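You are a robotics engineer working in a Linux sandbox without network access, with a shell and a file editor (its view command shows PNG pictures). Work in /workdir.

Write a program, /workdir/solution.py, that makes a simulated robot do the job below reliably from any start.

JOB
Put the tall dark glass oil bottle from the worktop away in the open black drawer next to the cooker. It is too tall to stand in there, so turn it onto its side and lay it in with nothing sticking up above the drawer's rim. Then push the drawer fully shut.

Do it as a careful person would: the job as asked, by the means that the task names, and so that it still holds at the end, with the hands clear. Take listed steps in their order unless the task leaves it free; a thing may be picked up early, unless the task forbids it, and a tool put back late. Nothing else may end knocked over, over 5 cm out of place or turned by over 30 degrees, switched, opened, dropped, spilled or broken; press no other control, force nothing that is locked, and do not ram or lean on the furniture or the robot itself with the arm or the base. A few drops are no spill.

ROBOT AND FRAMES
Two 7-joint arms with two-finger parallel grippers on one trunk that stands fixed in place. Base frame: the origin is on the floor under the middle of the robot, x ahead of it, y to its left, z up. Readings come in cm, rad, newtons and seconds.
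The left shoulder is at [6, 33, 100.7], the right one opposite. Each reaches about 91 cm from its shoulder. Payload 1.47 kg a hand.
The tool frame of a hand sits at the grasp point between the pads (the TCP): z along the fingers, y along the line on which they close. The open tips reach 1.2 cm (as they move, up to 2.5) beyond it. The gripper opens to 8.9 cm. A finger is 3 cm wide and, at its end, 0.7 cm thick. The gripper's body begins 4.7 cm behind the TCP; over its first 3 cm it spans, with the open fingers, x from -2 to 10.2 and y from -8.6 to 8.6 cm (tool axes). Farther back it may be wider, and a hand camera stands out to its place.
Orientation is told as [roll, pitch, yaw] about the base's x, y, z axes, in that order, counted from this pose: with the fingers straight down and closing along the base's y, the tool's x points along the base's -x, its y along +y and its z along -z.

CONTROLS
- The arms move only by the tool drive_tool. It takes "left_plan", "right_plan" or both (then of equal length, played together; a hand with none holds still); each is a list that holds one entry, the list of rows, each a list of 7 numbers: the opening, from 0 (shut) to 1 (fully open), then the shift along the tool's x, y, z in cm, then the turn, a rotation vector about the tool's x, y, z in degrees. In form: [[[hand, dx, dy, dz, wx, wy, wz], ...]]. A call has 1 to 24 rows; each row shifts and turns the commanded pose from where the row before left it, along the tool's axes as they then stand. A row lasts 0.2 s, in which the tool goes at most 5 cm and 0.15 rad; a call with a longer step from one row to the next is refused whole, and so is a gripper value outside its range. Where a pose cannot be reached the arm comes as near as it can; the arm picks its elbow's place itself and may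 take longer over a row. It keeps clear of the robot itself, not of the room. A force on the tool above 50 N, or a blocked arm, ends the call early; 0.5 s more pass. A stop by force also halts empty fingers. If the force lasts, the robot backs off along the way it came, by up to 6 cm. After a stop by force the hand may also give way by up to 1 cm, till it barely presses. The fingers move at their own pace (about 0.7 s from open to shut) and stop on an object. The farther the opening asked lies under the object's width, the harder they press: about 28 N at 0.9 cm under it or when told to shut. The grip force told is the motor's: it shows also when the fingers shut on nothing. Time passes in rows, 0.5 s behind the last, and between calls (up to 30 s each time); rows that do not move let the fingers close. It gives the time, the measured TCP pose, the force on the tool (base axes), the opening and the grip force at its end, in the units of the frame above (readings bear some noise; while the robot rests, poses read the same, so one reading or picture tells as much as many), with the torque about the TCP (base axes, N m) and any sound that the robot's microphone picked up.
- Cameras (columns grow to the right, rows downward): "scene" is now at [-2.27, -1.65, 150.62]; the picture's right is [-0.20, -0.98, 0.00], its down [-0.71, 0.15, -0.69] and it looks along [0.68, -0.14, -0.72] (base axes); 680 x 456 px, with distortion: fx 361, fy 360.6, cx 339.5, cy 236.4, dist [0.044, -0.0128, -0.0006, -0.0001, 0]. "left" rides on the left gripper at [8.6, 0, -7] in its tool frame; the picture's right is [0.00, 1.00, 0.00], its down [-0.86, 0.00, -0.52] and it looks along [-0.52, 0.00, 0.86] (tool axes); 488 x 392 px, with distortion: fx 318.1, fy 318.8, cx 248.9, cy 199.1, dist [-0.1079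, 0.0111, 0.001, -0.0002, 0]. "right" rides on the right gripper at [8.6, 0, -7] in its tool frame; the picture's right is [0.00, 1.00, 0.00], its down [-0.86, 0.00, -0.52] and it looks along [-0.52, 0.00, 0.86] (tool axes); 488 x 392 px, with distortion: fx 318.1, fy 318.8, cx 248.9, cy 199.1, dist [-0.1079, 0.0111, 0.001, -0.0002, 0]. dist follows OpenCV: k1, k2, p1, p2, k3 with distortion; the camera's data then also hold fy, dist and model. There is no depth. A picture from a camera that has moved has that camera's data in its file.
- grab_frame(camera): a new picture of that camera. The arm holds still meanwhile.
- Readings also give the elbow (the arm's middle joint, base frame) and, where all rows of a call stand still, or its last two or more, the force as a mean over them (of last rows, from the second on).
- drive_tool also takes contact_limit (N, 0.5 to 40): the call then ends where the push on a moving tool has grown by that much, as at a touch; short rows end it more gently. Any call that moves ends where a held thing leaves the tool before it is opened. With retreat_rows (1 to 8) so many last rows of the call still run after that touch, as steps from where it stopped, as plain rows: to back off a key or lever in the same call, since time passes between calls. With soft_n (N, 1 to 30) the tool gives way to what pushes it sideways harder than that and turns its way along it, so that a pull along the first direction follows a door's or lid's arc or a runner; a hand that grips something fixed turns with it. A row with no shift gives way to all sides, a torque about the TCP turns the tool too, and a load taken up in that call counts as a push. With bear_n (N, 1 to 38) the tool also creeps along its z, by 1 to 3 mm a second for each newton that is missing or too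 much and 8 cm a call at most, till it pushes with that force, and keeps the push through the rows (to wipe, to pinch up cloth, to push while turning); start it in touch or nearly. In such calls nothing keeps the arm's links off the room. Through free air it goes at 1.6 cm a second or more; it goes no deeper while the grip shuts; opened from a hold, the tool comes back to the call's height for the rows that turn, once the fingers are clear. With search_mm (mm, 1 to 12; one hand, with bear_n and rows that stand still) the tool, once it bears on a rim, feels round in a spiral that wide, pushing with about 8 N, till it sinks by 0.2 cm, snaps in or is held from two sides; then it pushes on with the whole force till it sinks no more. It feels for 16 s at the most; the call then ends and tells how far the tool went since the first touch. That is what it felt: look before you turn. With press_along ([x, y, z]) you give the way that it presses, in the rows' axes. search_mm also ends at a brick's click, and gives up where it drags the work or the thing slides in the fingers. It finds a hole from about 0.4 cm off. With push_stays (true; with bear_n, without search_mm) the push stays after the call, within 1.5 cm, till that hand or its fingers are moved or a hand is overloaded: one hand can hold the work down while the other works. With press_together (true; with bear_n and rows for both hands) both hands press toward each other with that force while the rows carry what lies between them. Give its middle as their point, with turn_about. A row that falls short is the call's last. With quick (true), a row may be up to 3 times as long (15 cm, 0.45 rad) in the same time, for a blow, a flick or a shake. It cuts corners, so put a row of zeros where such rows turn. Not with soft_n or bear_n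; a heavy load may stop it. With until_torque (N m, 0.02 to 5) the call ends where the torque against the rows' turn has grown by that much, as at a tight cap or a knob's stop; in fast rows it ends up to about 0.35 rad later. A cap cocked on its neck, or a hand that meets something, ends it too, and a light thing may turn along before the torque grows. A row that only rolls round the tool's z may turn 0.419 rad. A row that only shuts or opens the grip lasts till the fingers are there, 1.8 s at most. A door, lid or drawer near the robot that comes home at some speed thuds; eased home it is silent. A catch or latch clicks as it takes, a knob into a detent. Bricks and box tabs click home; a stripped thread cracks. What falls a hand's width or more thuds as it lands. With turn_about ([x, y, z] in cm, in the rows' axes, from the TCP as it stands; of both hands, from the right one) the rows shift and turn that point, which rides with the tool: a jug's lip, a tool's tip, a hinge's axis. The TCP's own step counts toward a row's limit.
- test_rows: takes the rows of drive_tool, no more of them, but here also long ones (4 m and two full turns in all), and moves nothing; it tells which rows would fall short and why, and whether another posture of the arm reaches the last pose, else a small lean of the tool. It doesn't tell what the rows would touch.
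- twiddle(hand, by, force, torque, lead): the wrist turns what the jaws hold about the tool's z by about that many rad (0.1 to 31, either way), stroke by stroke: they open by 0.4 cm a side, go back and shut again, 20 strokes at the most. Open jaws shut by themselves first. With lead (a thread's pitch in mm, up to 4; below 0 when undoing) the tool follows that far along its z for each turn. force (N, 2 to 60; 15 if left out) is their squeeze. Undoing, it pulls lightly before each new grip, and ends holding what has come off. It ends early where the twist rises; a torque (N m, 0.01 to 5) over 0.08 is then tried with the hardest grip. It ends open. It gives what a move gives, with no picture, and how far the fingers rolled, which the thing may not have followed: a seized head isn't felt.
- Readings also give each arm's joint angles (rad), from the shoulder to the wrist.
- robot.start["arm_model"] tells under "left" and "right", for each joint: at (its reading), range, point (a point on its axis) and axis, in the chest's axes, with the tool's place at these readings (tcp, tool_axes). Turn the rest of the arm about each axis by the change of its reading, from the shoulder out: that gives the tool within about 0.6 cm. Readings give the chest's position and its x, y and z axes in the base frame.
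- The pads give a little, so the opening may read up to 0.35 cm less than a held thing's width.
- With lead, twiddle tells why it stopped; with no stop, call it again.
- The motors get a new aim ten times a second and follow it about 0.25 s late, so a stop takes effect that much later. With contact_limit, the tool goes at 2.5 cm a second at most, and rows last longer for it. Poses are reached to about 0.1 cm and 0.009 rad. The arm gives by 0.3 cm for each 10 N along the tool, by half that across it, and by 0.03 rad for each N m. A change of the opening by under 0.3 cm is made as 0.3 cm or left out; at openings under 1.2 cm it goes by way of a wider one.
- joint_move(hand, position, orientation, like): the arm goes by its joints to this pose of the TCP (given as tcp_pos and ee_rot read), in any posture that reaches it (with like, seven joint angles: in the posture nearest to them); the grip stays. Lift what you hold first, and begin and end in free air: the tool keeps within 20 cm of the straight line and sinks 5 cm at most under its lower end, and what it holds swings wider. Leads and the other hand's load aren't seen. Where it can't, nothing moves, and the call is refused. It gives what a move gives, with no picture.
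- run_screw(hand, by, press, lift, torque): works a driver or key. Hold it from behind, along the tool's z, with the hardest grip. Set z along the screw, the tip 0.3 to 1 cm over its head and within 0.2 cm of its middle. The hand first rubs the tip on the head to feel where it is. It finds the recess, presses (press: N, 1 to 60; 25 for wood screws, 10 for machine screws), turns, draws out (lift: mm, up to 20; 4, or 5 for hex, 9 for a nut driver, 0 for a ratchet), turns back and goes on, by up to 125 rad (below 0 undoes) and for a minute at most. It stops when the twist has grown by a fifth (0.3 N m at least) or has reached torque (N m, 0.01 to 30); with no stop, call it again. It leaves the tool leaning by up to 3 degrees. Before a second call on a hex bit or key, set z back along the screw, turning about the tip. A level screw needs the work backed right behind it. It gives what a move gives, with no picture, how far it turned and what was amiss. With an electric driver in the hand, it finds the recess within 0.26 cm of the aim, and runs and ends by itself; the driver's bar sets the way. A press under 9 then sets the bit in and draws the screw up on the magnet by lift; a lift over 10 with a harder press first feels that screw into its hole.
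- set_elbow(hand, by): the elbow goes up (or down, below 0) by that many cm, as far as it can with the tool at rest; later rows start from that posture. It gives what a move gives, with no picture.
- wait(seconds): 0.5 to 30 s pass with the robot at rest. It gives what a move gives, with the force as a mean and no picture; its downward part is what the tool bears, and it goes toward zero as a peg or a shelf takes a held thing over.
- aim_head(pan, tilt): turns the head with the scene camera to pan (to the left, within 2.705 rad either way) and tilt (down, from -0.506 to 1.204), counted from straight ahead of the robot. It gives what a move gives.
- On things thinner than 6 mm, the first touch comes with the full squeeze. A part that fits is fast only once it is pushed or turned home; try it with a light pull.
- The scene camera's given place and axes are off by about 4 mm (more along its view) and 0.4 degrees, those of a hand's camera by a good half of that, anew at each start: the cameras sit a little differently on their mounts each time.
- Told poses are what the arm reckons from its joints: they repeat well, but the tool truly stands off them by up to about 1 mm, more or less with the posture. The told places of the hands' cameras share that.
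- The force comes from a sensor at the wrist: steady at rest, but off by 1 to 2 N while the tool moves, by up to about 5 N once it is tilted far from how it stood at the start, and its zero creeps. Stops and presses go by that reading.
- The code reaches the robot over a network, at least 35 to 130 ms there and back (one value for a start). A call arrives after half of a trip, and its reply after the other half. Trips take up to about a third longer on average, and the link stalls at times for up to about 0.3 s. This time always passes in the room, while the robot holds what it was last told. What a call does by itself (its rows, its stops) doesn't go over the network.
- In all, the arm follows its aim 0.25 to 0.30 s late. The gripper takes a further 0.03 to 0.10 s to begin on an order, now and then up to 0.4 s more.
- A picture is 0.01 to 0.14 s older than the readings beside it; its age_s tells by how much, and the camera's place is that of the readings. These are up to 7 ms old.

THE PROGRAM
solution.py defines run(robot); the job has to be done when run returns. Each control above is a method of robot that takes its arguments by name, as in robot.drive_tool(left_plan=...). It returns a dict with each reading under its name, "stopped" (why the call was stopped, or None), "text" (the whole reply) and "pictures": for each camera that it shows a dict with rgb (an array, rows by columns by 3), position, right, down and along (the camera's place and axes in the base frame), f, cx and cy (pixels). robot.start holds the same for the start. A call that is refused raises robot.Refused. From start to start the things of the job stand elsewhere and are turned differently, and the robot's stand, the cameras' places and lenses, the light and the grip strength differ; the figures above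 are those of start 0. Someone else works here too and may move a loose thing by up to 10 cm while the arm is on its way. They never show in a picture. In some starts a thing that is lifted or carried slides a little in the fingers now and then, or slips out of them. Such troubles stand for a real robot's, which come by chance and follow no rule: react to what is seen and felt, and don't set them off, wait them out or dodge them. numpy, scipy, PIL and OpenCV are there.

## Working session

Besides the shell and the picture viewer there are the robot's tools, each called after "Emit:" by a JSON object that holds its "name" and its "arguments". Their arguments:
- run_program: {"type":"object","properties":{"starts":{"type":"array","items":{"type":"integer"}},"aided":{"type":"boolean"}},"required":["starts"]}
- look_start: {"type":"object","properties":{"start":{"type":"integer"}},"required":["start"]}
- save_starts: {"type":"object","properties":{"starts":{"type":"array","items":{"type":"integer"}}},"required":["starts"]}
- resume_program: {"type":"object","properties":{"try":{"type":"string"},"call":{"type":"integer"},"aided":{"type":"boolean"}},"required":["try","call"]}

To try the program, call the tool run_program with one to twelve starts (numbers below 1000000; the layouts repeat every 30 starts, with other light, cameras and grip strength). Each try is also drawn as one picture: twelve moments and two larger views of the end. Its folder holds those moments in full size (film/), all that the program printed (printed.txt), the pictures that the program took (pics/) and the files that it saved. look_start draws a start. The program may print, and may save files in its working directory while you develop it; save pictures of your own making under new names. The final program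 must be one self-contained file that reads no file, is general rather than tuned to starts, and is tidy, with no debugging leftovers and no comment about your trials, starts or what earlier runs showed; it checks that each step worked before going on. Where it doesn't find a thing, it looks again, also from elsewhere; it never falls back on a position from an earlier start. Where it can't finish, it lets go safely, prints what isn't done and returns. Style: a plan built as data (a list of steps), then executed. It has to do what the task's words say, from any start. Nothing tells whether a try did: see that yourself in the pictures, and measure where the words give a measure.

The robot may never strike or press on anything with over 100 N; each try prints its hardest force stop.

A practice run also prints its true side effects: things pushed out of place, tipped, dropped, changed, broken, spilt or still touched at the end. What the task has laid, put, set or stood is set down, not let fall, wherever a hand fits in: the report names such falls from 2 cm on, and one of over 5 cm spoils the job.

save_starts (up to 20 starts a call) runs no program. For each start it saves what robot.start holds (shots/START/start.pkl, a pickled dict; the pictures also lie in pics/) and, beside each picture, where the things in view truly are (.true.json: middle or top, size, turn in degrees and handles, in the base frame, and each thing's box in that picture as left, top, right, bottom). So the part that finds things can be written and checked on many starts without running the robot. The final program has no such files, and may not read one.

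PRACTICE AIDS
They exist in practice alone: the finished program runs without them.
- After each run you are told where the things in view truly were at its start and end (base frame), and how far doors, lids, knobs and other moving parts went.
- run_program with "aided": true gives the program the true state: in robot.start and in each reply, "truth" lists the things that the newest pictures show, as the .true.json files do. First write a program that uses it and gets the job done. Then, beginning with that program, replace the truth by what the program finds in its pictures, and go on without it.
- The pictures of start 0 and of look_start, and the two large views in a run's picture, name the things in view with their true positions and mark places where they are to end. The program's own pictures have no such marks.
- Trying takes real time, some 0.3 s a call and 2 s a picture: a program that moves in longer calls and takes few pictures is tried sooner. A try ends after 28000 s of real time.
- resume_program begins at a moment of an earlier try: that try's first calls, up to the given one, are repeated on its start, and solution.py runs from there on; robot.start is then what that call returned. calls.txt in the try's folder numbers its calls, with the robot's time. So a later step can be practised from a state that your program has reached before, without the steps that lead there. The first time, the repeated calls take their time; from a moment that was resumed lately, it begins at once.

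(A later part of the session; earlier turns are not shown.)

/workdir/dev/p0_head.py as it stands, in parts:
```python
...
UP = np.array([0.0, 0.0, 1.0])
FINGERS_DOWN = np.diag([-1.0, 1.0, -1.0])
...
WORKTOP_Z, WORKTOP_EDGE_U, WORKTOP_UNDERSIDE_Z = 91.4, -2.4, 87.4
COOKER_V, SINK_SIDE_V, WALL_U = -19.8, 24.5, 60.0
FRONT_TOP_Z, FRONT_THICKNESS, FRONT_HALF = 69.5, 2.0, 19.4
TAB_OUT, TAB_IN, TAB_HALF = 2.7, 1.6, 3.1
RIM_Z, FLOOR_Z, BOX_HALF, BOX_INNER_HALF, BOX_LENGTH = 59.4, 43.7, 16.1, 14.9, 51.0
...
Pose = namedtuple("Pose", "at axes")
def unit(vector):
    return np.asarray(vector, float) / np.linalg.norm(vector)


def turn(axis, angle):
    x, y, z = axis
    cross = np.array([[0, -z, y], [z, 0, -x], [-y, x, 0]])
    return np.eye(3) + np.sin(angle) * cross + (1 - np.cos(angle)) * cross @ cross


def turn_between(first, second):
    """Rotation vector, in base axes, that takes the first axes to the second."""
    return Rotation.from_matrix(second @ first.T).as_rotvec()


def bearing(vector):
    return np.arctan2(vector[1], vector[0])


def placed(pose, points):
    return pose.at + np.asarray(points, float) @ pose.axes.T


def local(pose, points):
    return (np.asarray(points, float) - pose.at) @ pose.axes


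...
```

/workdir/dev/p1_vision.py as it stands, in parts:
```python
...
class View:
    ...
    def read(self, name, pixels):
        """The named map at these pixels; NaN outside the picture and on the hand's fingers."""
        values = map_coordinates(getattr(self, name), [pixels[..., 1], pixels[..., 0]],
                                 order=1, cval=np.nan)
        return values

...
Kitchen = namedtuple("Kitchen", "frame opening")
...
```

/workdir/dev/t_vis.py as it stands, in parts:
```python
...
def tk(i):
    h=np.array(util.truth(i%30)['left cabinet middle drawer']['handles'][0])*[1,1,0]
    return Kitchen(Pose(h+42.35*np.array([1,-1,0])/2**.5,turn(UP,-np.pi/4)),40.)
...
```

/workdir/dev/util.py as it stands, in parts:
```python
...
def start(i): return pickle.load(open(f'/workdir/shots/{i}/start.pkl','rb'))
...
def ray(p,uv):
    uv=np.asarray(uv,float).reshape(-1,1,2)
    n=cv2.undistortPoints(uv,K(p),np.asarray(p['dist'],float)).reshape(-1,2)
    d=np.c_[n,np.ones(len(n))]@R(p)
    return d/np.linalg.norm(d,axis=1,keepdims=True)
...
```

View /tmp/a.png

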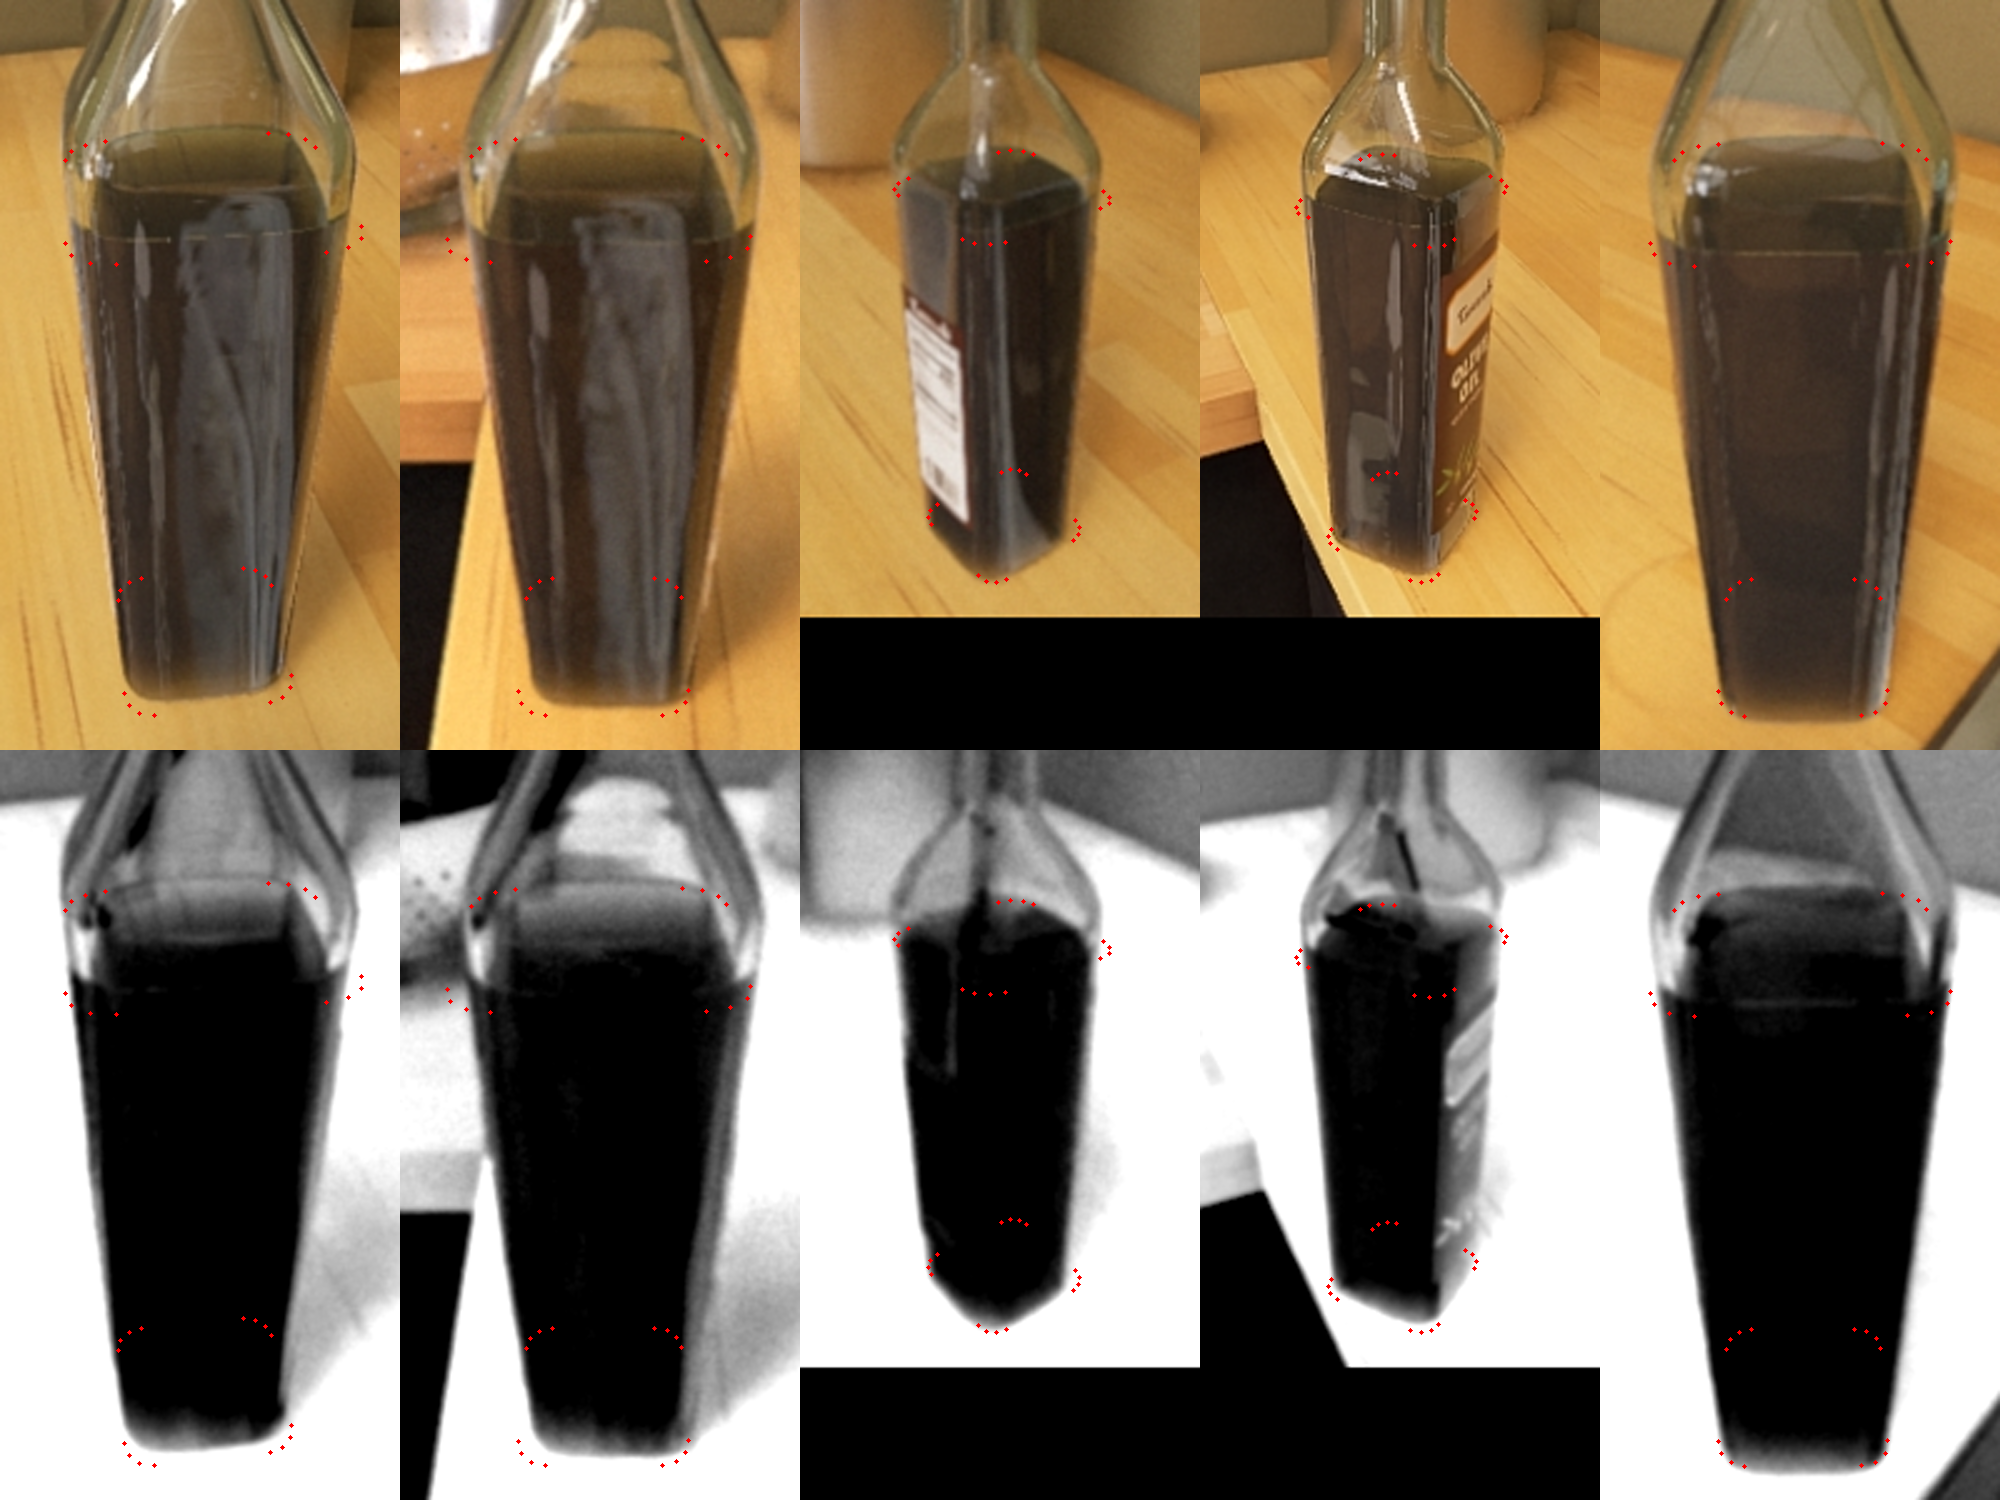

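```bash
cd /workdir/dev; python3 -c "
from util import *
for i,pts in [(3,[(152,406),(246,310),(520,430)]),(8,[(141,432),(228,314),(560,402)])]:
    p=start(i)['pictures']['scene']
    for d in ray(p,pts): print(i,(p['position']+d*(74-p['position'][2])/d[2]).round(1))
"
cat > p2_arm.py <<'EOF'
# ---------------------------------------------------------------------------------------------
# Choosing postures

# Balls that cover the arm, as (link, x, y, z, radius) from the shoulder with all joints at zero.
LINK_BALLS = np.array([
    [2, 0, 0, 14, 4.8], [2, 0, 0, 21, 4.8], [2, 4, 2.5, 28.5, 5.0],
    [3, 5.2, -5.5, 29.3, 5.2], [3, 1.5, -5.5, 34, 5.0], [3, -2, -5.5, 38.5, 5.2],
    [3, -2.5, 0, 39, 5.0], [3, -2.5, 0, 45, 4.8],
    [4, -2.5, 0, 50, 4.8], [4, -2.5, -4, 56.5, 4.2], [4, -2.5, -4.5, 63.5, 4.6],
    [5, -2.5, 1.5, 63.5, 4.6], [5, -10.1, 1, 62.5, 4.8], [5, -10.1, 0, 69, 4.5],
])
JOINT_SEEDS = np.array([[-0.7 * swivel, 0.7, swivel, 1.3, twist, bend, -twist]
                        for swivel in (-1.0, -0.5, 0.0, 0.5, 1.0)
                        for twist in (-1.5, 0.0, 1.5) for bend in (-0.5, 0.9)])
ROLLING_JOINTS = [0, 2, 4, 6]
TRUNK_PLATE = np.array([[[-20, -56, 70], [18, 56, 74.5]]])


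def hand_balls(width):
    """Balls that cover the gripper at this opening and its camera, in the tool frame."""
    return np.array([[0, 0, -13, 4.5], [9.4, 0, -8.2, 2.2], [6, 0, -11, 2.0]]
                    + [ball for side in (-1, 1) for ball in (
                        [0, 1.5 * side, -8.5, 3.8], [0, (width / 2 + 2.4) * side, -5, 1.9],
                        [0, (width / 2 + 0.4) * side, 0.3, 1.5])])


def bottle_balls(bottle):
    heights, radii = [3, 7, 11, 15, 19, 23, 27], [3.8, 3.6, 3.6, 3.6, 3.6, 2.2, 2.0]
    return np.c_[placed(bottle, np.outer(heights, UP)), radii]


def furniture(opening):
    """Boxes, by two corners in the kitchen frame, that the arm has to keep off."""
    face = -opening
    return np.array([
        [[WORKTOP_EDGE_U, COOKER_V, WORKTOP_UNDERSIDE_Z - 2], [WALL_U, 200, WORKTOP_Z]],
        [[0, -200, FRONT_TOP_Z], [WALL_U, 200, WORKTOP_Z]],
        [[-200, SINK_SIDE_V, 0], [0, 90, WORKTOP_Z]],
        [[WALL_U, -200, 0], [WALL_U + 20, 200, 250]],
        [[-7.7, -120, 0], [WALL_U, COOKER_V, 92.5]],
        [[-1, -120, 90], [WALL_U, COOKER_V - 1, 95.5]],
        [[-10, -120, 78], [0, COOKER_V - 6, 86]],
        [[-13.5, -120, 67.5], [0, COOKER_V - 3, 72]],
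        [[face, -FRONT_HALF, 40], [face + FRONT_THICKNESS, FRONT_HALF, FRONT_TOP_Z]],
        [[face - TAB_OUT, -TAB_HALF, FRONT_TOP_Z - 1.5], [face + 1, TAB_HALF, FRONT_TOP_Z]],
        [[face + 1, -BOX_HALF, 41], [face + BOX_LENGTH, -BOX_INNER_HALF, RIM_Z]],
        [[face + 1, BOX_INNER_HALF, 41], [face + BOX_LENGTH, BOX_HALF, RIM_Z]],
    ])


def box_gaps(centres, boxes):
    outside = np.maximum(boxes[:, 0] - centres[..., None, :], centres[..., None, :] - boxes[:, 1])
    return (np.linalg.norm(np.maximum(outside, 0), axis=-1) + np.minimum(outside.max(-1), 0)).min(-1)


def waypoints(poses, stride, swing):
    """Even steps from the first pose through the others, straight from one to the next."""
    path = []
    for first, second in zip(poses, poses[1:]):
        shift, rotation = second.at - first.at, turn_between(first.axes, second.axes)
        count = max(1, int(np.ceil(max(np.linalg.norm(shift) / stride, np.linalg.norm(rotation) / swing))))
        path += [Pose(first.at + part * shift, Rotation.from_rotvec(part * rotation).as_matrix() @ first.axes)
                 for part in np.arange(1, count + 1) / count]
    return path


class Arm:
    """Kinematics of one arm. Postures come in batches, one to a row."""

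    def __init__(self, start, hand):
        model = start["arm_model"][hand]
        chest = Pose(np.array(start["chest position"]), np.array(start["chest axes"]).T)
        self.reading = np.array(model["at"])
        self.low, self.high = np.array(model["range"]).T
        self.points = placed(chest, model["point"])
        self.axes = np.array([chest.axes @ unit(axis) for axis in model["axis"]])
        self.tool = Pose(placed(chest, model["tcp"]),
                         Rotation.from_matrix(chest.axes @ np.array(model["tool_axes"]).T).as_matrix())
        self.shoulder = self.points[0]
        self.links = LINK_BALLS[:, 0].astype(int)
        turns, shifts = self.frames(np.zeros((1, 7)))
        upright = self.shoulder + LINK_BALLS[:, 1:4] @ chest.axes.T
        self.centres = np.einsum("bji,bj->bi", turns[0, self.links], upright - shifts[0, self.links])

    def frames(self, postures):
        turns = np.tile(np.eye(3), (len(postures), 8, 1, 1))
        shifts = np.zeros((len(postures), 8, 3))
        for joint, (point, axis) in enumerate(zip(self.points, self.axes)):
            own = Rotation.from_rotvec(np.outer(postures[:, joint] - self.reading[joint], axis)).as_matrix()
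            turns[:, joint + 1] = turns[:, joint] @ own
            shifts[:, joint + 1] = shifts[:, joint] + (turns[:, joint] - turns[:, joint + 1]) @ point
        return turns[:, 1:], shifts[:, 1:]

    def pose(self, posture):
        turns, shifts = self.frames(np.array([posture]))
        return Pose(turns[0, 6] @ self.tool.at + shifts[0, 6], turns[0, 6] @ self.tool.axes)

    def approach(self, postures, goal, rounds):
        """The least joint motion towards the goal, as rows make it, and the error that is left."""
        lever = 30.0
        for done in range(rounds + 1):
            turns, shifts = self.frames(postures)
            tcp = turns[:, 6] @ self.tool.at + shifts[:, 6]
            twist = Rotation.from_matrix(goal.axes @ (turns[:, 6] @ self.tool.axes).transpose(0, 2, 1))
            error = np.hstack([(goal.at - tcp) / lever, twist.as_rotvec()])
            if done == rounds:
                return postures, lever * np.linalg.norm(error, axis=1)
            axes = np.einsum("njab,jb->nja", turns, self.axes)
            points = np.einsum("njab,jb->nja", turns, self.points) + shifts
            columns = np.concatenate([np.cross(axes, tcp[:, None] - points) / lever, axes], 2)
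            normal = columns.transpose(0, 2, 1) @ columns + 3e-4 * np.eye(6)
            step = (columns @ np.linalg.solve(normal, error[..., None]))[..., 0]
            postures = postures + step / np.maximum(1, abs(step).max(1, keepdims=True) / 0.3)

    def solutions(self, goal):
        seeds = JOINT_SEEDS + np.eye(7)[0] * bearing(goal.at - self.shoulder)
        postures, error = self.approach(seeds, goal, 30)
        postures[:, ROLLING_JOINTS] = (postures[:, ROLLING_JOINTS] + np.pi) % (2 * np.pi) - np.pi
        return postures[error < 0.05]

    def balls(self, postures, carried):
        """Centres and radii of the balls round the links and of those that ride with the tool."""
        turns, shifts = self.frames(postures)
        links = np.r_[self.links, np.full(len(carried), 6)]
        centres = np.vstack([self.centres, placed(self.tool, carried[:, :3])])
        return (np.einsum("nbij,bj->nbi", turns[:, links], centres) + shifts[:, links],
                np.r_[LINK_BALLS[:, 4], carried[:, 3]])


class Room:
    """What one arm has to keep off, and the postures in which it does."""

    def __init__(self, arm, kitchen, carried, loose):
        self.arm, self.kitchen, self.carried, self.loose = arm, kitchen, carried, loose

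    def clearance(self, postures):
        centres, radii = self.arm.balls(postures, self.carried)
        gaps = np.minimum(box_gaps(local(self.kitchen.frame, centres), furniture(self.kitchen.opening)),
                          box_gaps(centres, TRUNK_PLATE))
        apart = np.linalg.norm(centres[:, :, None] - self.loose[:, :3], axis=-1) - self.loose[:, 3]
        return (np.minimum(gaps, apart.min(-1)) - radii).min(1)

    def sweep_is_clear(self, first, second):
        gaps = self.clearance(np.linspace(first, second, 40))
        return gaps.min() >= min(3.0, gaps[0] - 0.3, gaps[-1] - 0.3)

    def routes(self, poses, hardest):
        """Postures at the first pose from which rows lead through all the others, best first.

        Each comes as (merit, posture, clearance); hardest is the index of the pose to solve for.
        """
        postures = self.arm.solutions(poses[hardest])
        if not len(postures):
            return []
        stages, errors = [postures], [np.zeros(len(postures))]
        for leg, end in ((poses[hardest:], None), (poses[hardest::-1], 0)):
            moving = postures
            for pose in waypoints(leg, 1.5, 0.08):
                moving, error = self.arm.approach(moving, pose, 2)
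                stages.insert(len(stages) if end is None else end, moving)
                errors.append(error)
        stages = np.array(stages)
        gap = self.clearance(stages.reshape(-1, 7)).reshape(stages.shape[:2]).min(0)
        slack = np.minimum(stages - self.arm.low, self.arm.high - stages).min((0, 2))
        jerk = abs(np.diff(stages, axis=0, prepend=stages[:1])).max((0, 2))
        askew = abs(stages[..., [2, 4, 6]]).mean(0) @ [0.8, 0.3, 0.15]
        merit = np.minimum(gap, 4) + 3 * np.minimum(slack, 0.5) - 6 * jerk - askew
        good = (np.max(errors, 0) < 0.15) & (slack > 0.12) & (gap > 0.5) & (jerk < 0.45)
        return [(merit[i], stages[0, i], gap[i]) for i in np.argsort(-merit) if good[i]]


def level_grip(heading, pitch):
    """Tool axes with the fingers along the heading, pitched down, and the camera above them."""
    along = np.array([np.cos(heading) * np.cos(pitch), np.sin(heading) * np.cos(pitch), -np.sin(pitch)])
    across = np.array([np.sin(heading), -np.cos(heading), 0.0])
    return np.c_[np.cross(across, along), across, along]


def backed(pose, distance, rise=0.0):
    return Pose(pose.at - distance * pose.axes[:, 2] + rise * UP, pose.axes)


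EOF
cat > t_plan.py <<'EOF'
from t_vis import *
exec(open('p2_arm.py').read())
s=util.start(0);arm=Arm(s,'right')
far=np.array([[0,0,300.,1]])
HOME=np.array([-0.35,-0.45,0,2.5,0,-0.3,0]);print(arm.pose(HOME))
for i in [0,3,5,9,22,1]:
    k=tk(i);print('start',i)
    K=lambda u,v,z,lean,roll=0:Pose(placed(k.frame,[u,v,z]),k.frame.axes@turn([1,0,0],np.radians(roll))@turn([0,1,0],-np.radians(lean))@FINGERS_DOWN)
    room=Room(arm,k,hand_balls(7.8),far);t0=time.time()
    for roll in (0,8):
      for v in (0,-2,-4,-6):
        r=room.routes([K(-21,v,90,15,roll),K(-18,v,66,15,roll),K(-18,v,45.5,15,roll)],2)
        print('  lay',roll,v,[(round(m,1),q,round(g,1)) for m,q,g in r[:1]])
    print(time.time()-t0)
    for v in (-11,-8,8):
      for l0,l1 in [(15,40),(20,32),(30,45)]:
        out=[]
        for op,u,l in ((40,-47,l0),(0,-2.5,l1)):
            room=Room(arm,Kitchen(k.frame,op),hand_balls(0)[[0,1,2,3,6]],far)
            r=room.routes([K(u,v,65.5,l)],0);out+=[(round(m,1),q,round(g,1)) for m,q,g in r[:1]]
        print('  push',v,l0,l1,out)
EOF
python3 t_plan.py | sed -e 's/np.float64//g' -e 's/array//g' | head -60
```

```text
3 [-13.2  46.8  74. ]
3 [14.8 39.6 74. ]
3 [ 13.9 -34.7  74. ]
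8 [-14.1  46.   74. ]
8 [15.4 40.7 74. ]
8 [ 16.2 -48.5  74. ]
Pose(at=([ 54.46, -50.68, 123.53]), axes=([[ 0.17, -0.34,  0.92],
       [-0.06, -0.94, -0.34],
       [ 0.98, -0.  , -0.18]]))
start 0
  lay 0 0 []
  lay 0 -2 [((3.5), ([ 0.66,  0.64,  0.01,  1.36, -0.29,  1.13, -1.56]), (4.7))]
  lay 0 -4 [((3.1), ([ 0.66,  0.56,  0.01,  1.48, -0.3 ,  1.08, -1.55]), (2.7))]
  lay 0 -6 [((1.4), ([ 0.66,  0.49,  0.  ,  1.6 , -0.3 ,  1.04, -1.55]), (0.7))]
  lay 8 0 [((3.8), ([ 0.64,  0.6 ,  0.03,  1.45, -0.32,  0.94, -1.5 ]), (4.8))]
  lay 8 -2 [((4.4), ([ 0.63,  0.53,  0.03,  1.57, -0.33,  0.9 , -1.49]), (4.1))]
  lay 8 -4 [((2.8), ([ 0.63,  0.47,  0.02,  1.67, -0.33,  0.86, -1.49]), (2.1))]
  lay 8 -6 []
0.3491380214691162
  push -11 15 40 [((5.2), ([ 1.07,  0.87,  0.02,  1.71, -0.43,  0.68, -0.92]), (6.2)), ((3.9), ([ 1.17,  1.34, -0.86,  1.68,  0.4 ,  0.34, -1.87]), (3.5))]
  push -11 20 32 [((5.2), ([ 1.11,  0.9 ,  0.02,  1.66, -0.5 ,  0.76, -0.84]), (6.6)), ((3.6), ([ 1.11,  1.28, -0.82,  1.66,  0.58,  0.4 , -2.1 ]), (3.2))]
  push -11 30 45 [((5.2), ([ 1.2 ,  0.97, -0.02,  1.56, -0.59,  0.93, -0.74]), (6.4)), ((4.5), ([ 0.41,  1.01,  0.04,  1.59, -1.36,  0.77, -0.79]), (3.5))]
  push -8 15 40 [((5.2), ([ 1.07,  0.95,  0.01,  1.57, -0.39,  0.75, -0.97]), (4.7)), ((3.9), ([ 0.54,  1.06, -0.14,  1.48, -1.02,  0.64, -1.02]), (3.0))]
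  push -8 20 32 [((5.2), ([ 1.11,  0.97,  0.  ,  1.52, -0.46,  0.82, -0.9 ]), (5.1)), ((3.1), ([ 1.01,  1.26, -0.75,  1.53,  0.35,  0.45, -1.93]), (2.6))]
  push -8 30 45 [((5.2), ([ 1.17,  1.05, -0.01,  1.4 , -0.58,  0.99, -0.79]), (6.0)), ((4.1), ([ 0.4 ,  1.08,  0.08,  1.45, -1.32,  0.83, -0.86]), (3.2))]
  push 8 15 40 []
  push 8 20 32 []
  push 8 30 45 []
start 3
  lay 0 0 []
  lay 0 -2 []
  lay 0 -4 []
  lay 0 -6 []
  lay 8 0 []
  lay 8 -2 []
  lay 8 -4 []
  lay 8 -6 []
0.10672593116760254
  push -11 15 40 [((5.2), ([ 1.07,  1.  ,  0.01,  1.45, -0.37,  0.79, -1.01]), (6.2)), ((3.9), ([ 1.1 ,  1.42, -0.89,  1.42,  0.38,  0.5 , -1.82]), (3.5))]
  push -11 20 32 [((5.2), ([ 1.1 ,  1.03, -0.  ,  1.4 , -0.43,  0.87, -0.94]), (6.6)), ((3.3), ([ 1.14,  1.53, -1.05,  1.37,  0.89,  0.67, -2.18]), (3.2))]
  push -11 30 45 [((5.2), ([ 1.17,  1.11, -0.01,  1.28, -0.56,  1.04, -0.84]), (7.4)), ((4.5), ([ 0.56,  1.13, -0.12,  1.36, -1.09,  0.74, -0.97]), (3.5))]
  push -8 15 40 [((5.2), ([ 1.06,  1.1 ,  0.  ,  1.27, -0.33,  0.88, -1.06]), (4.7)), ((4.0), ([ 0.5 ,  1.21, -0.04,  1.19, -0.97,  0.78, -1.14]), (3.0))]
  push -8 20 32 [((5.2), ([ 1.1 ,  1.13, -0.01,  1.21, -0.4 ,  0.95, -1.  ]), (5.1)), ((3.0), ([ 0.95,  1.4 , -0.8 ,  1.22,  0.39,  0.63, -1.9 ]), (2.5))]
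  push -8 30 45 [((5.2), ([ 1.15,  1.22, -0.01,  1.06, -0.54,  1.12, -0.9 ]), (6.0)), ((4.2), ([ 0.52,  1.23, -0.03,  1.18, -1.08,  0.84, -1.04]), (3.2))]
  push 8 15 40 []
  push 8 20 32 []
  push 8 30 45 []
start 5
  lay 0 0 [((4.7), ([ 0.48,  0.06,  0.13,  2.2 , -0.35,  0.87, -1.52]), (6.6))]
  lay 0 -2 [((4.7), ([ 0.5 , -0.  ,  0.1 ,  2.27, -0.34,  0.85, -1.53]), (4.7))]
  lay 0 -4 [((3.4), ([ 0.54, -0.07,  0.05,  2.34, -0.34,  0.84, -1.54]), (2.7))]
  lay 0 -6 [((1.3), ([ 0.57, -0.13,  0.01,  2.41, -0.35,  0.83, -1.55]), (0.7))]
  lay 8 0 [((4.6), ([ 0.61, -0.02, -0.02,  2.33, -0.37,  0.68, -1.48]), (6.0))]
  lay 8 -2 [((4.6), ([ 0.57, -0.08, -0.  ,  2.4 , -0.37,  0.66, -1.49]), (4.1))]
  lay 8 -4 [((2.6), ([ 0.81, -0.15, -0.25,  2.46, -0.43,  0.67, -1.46]), (2.1))]
  lay 8 -6 []
0.47346019744873047
  push -11 15 40 [((4.1), ([ 1.18,  1.08, -0.78,  2.41,  0.14, -0.23, -1.74]), (3.5))]
  push -11 20 32 [((3.7), ([ 0.97,  0.92, -0.58,  2.37,  0.56, -0.19, -2.3 ]), (3.2))]
  push -11 30 45 [((4.3), ([ 0.38,  0.7 , -0.13,  2.24, -1.87,  0.62, -0.25]), (3.5))]
  push -8 15 40 [((3.8), ([ 0.16,  0.71,  0.09,  2.16, -1.79,  0.64, -0.45]), (3.0))]
  push -8 20 32 [((3.2), ([ 1.01,  0.94, -0.68,  2.32,  0.15, -0.11, -1.91]), (2.6))]
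  push -8 30 45 [((4.1), ([ 0.39,  0.73, -0.11,  2.16, -1.78,  0.63, -0.34]), (3.2))]
  push 8 15 40 [((5.2), ([ 1.07,  0.85,  0.02,  1.75, -0.44,  0.67, -0.9 ]), (4.7)), ((3.9), ([ 0.34,  0.97,  0.07,  1.63, -1.32,  0.72, -0.85]), (3.0))]
  push 8 20 32 [((5.2), ([ 1.11,  0.88,  0.02,  1.71, -0.52,  0.75, -0.82]), (5.1)), ((3.4), ([ 0.57,  0.96, -0.26,  1.68, -0.8 ,  0.44, -1.2 ]), (2.6))]
  push 8 30 45 [((5.2), ([ 1.21,  0.94, -0.02,  1.6 , -0.59,  0.91, -0.72]), (5.8)), ((4.2), ([ 0.43,  0.98, -0.  ,  1.63, -1.36,  0.74, -0.77]), (3.2))]
```

```bash
cd /workdir/dev; sed -i 's/\[\[\[-20, -56, 70\], \[18, 56, 74.5\]\]\]/[[[-20, -52, 70], [16, 52, 74.5]]]/' p2_arm.py; cat > t_plan2.py <<'EOF'
from t_vis import *
exec(open('p2_arm.py').read())
s=util.start(0);arm=Arm(s,'right')
far=np.array([[0,0,300.,1]])
for i in [3]:
    k=tk(i);print('start',i,local(k.frame,arm.shoulder))
    K=lambda u,v,z,lean,roll=0,yaw=0:Pose(placed(k.frame,[u,v,z]),k.frame.axes@turn(UP,np.radians(yaw))@turn([1,0,0],np.radians(roll))@turn([0,1,0],-np.radians(lean))@FINGERS_DOWN)
    room=Room(arm,k,hand_balls(7.6),far)
    for yaw in (0,25):
     for roll in (0,8,14,20):
      for v in (-1,-3,-5,-6):
        g=K(-18.5,v,46.2,15,roll,yaw);Q=arm.solutions(g)
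        d=local(g,arm.shoulder)+[0,0,24.7];wd=np.hypot(d[2],np.hypot(d[0],d[1])-7.6)
        if not len(Q): continue
        c=room.clearance(Q);j=np.argmax(np.minimum(c,3)-abs(Q[:,2])*.5)
        r=room.routes([K(-21,v,90,15,roll,yaw),K(-18.5,v,66,15,roll,yaw),g],2)
        print(yaw,roll,v,'wd',round(wd,1),Q[j],round(c[j],1),[(round(m,1),round(g,1)) for m,q,g in r[:1]])
EOF
python3 t_plan2.py | sed -e 's/np.float64//g' -e 's/array//g'
```

```text
start 3 [-33.8  -70.34 100.7 ]
0 8 -5 wd 63.8 [ 0.57  1.72  0.05  0.74 -0.55  0.55 -1.33] 1.2 [((1.2), (1.2))]
0 8 -6 wd 62.9 [ 0.57  1.66  0.03  0.86 -0.57  0.49 -1.29] 0.2 []
0 14 -3 wd 64.2 [ 0.57  1.78  0.04  0.66 -0.56  0.46 -1.29] 2.8 [((2.5), (2.8))]
0 14 -5 wd 62.5 [ 0.57  1.66 -0.01  0.91 -0.63  0.34 -1.18] 0.8 [((1.2), (0.8))]
0 14 -6 wd 61.7 [ 0.58  1.62 -0.03  0.99 -0.64  0.3  -1.15] -0.2 []
0 20 -1 wd 64.8 [ 0.55  1.97  0.2   0.37 -0.72  0.48 -1.28] 2.2 [((0.6), (2.0))]
0 20 -3 wd 63.1 [ 0.58  1.73 -0.05  0.82 -0.62  0.25 -1.14] 2.5 [((2.5), (2.5))]
0 20 -5 wd 61.5 [ 0.53  1.65 -0.    0.97 -0.91  0.21 -0.91] 0.5 [((0.9), (0.5))]
0 20 -6 wd 60.7 [ 0.55  1.61 -0.05  1.03 -0.92  0.17 -0.86] -0.5 []
25 0 -5 wd 64.2 [ 0.59  1.75  0.01  0.68 -0.4   0.59 -1.88] 1.8 [((1.6), (1.8))]
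25 0 -6 wd 63.3 [ 0.59  1.68 -0.    0.82 -0.42  0.52 -1.84] 0.8 [((1.0), (0.8))]
25 8 -3 wd 64.2 [ 0.63  1.78 -0.11  0.68 -0.1   0.43 -2.02] 3.2 [((2.8), (3.2))]
25 8 -5 wd 62.6 [ 0.54  1.66  0.02  0.92 -0.44  0.33 -1.83] 1.3 [((1.6), (1.3))]
25 8 -6 wd 61.7 [ 0.55  1.62 -0.    1.01 -0.44  0.28 -1.81] 0.3 []
25 14 -3 wd 63.3 [ 0.71  1.74 -0.23  0.82  0.36  0.25 -2.31] 2.8 [((2.5), (2.8))]
25 14 -5 wd 61.7 [ 0.72  1.65 -0.19  1.01  0.4   0.15 -2.38] 0.9 [((1.3), (0.9))]
25 14 -6 wd 60.9 [ 0.61  1.6  -0.08  1.11 -0.06  0.09 -2.08] -0.1 []
25 20 -1 wd 64.3 [ 0.75  1.89 -0.41  0.59  0.81  0.31 -2.52] 1.8 [((1.0), (1.6))]
25 20 -3 wd 62.7 [ 0.6   1.71 -0.04  0.92  0.17  0.08 -2.3 ] 1.4 [((1.3), (1.3))]
25 20 -5 wd 61.1 [ 0.59  1.64 -0.01  1.08  0.2  -0.01 -2.36] 0.1 []
25 20 -6 wd 60.3 [ 0.58  1.61  0.    1.15  0.22 -0.05 -2.39] -0.9 []
```

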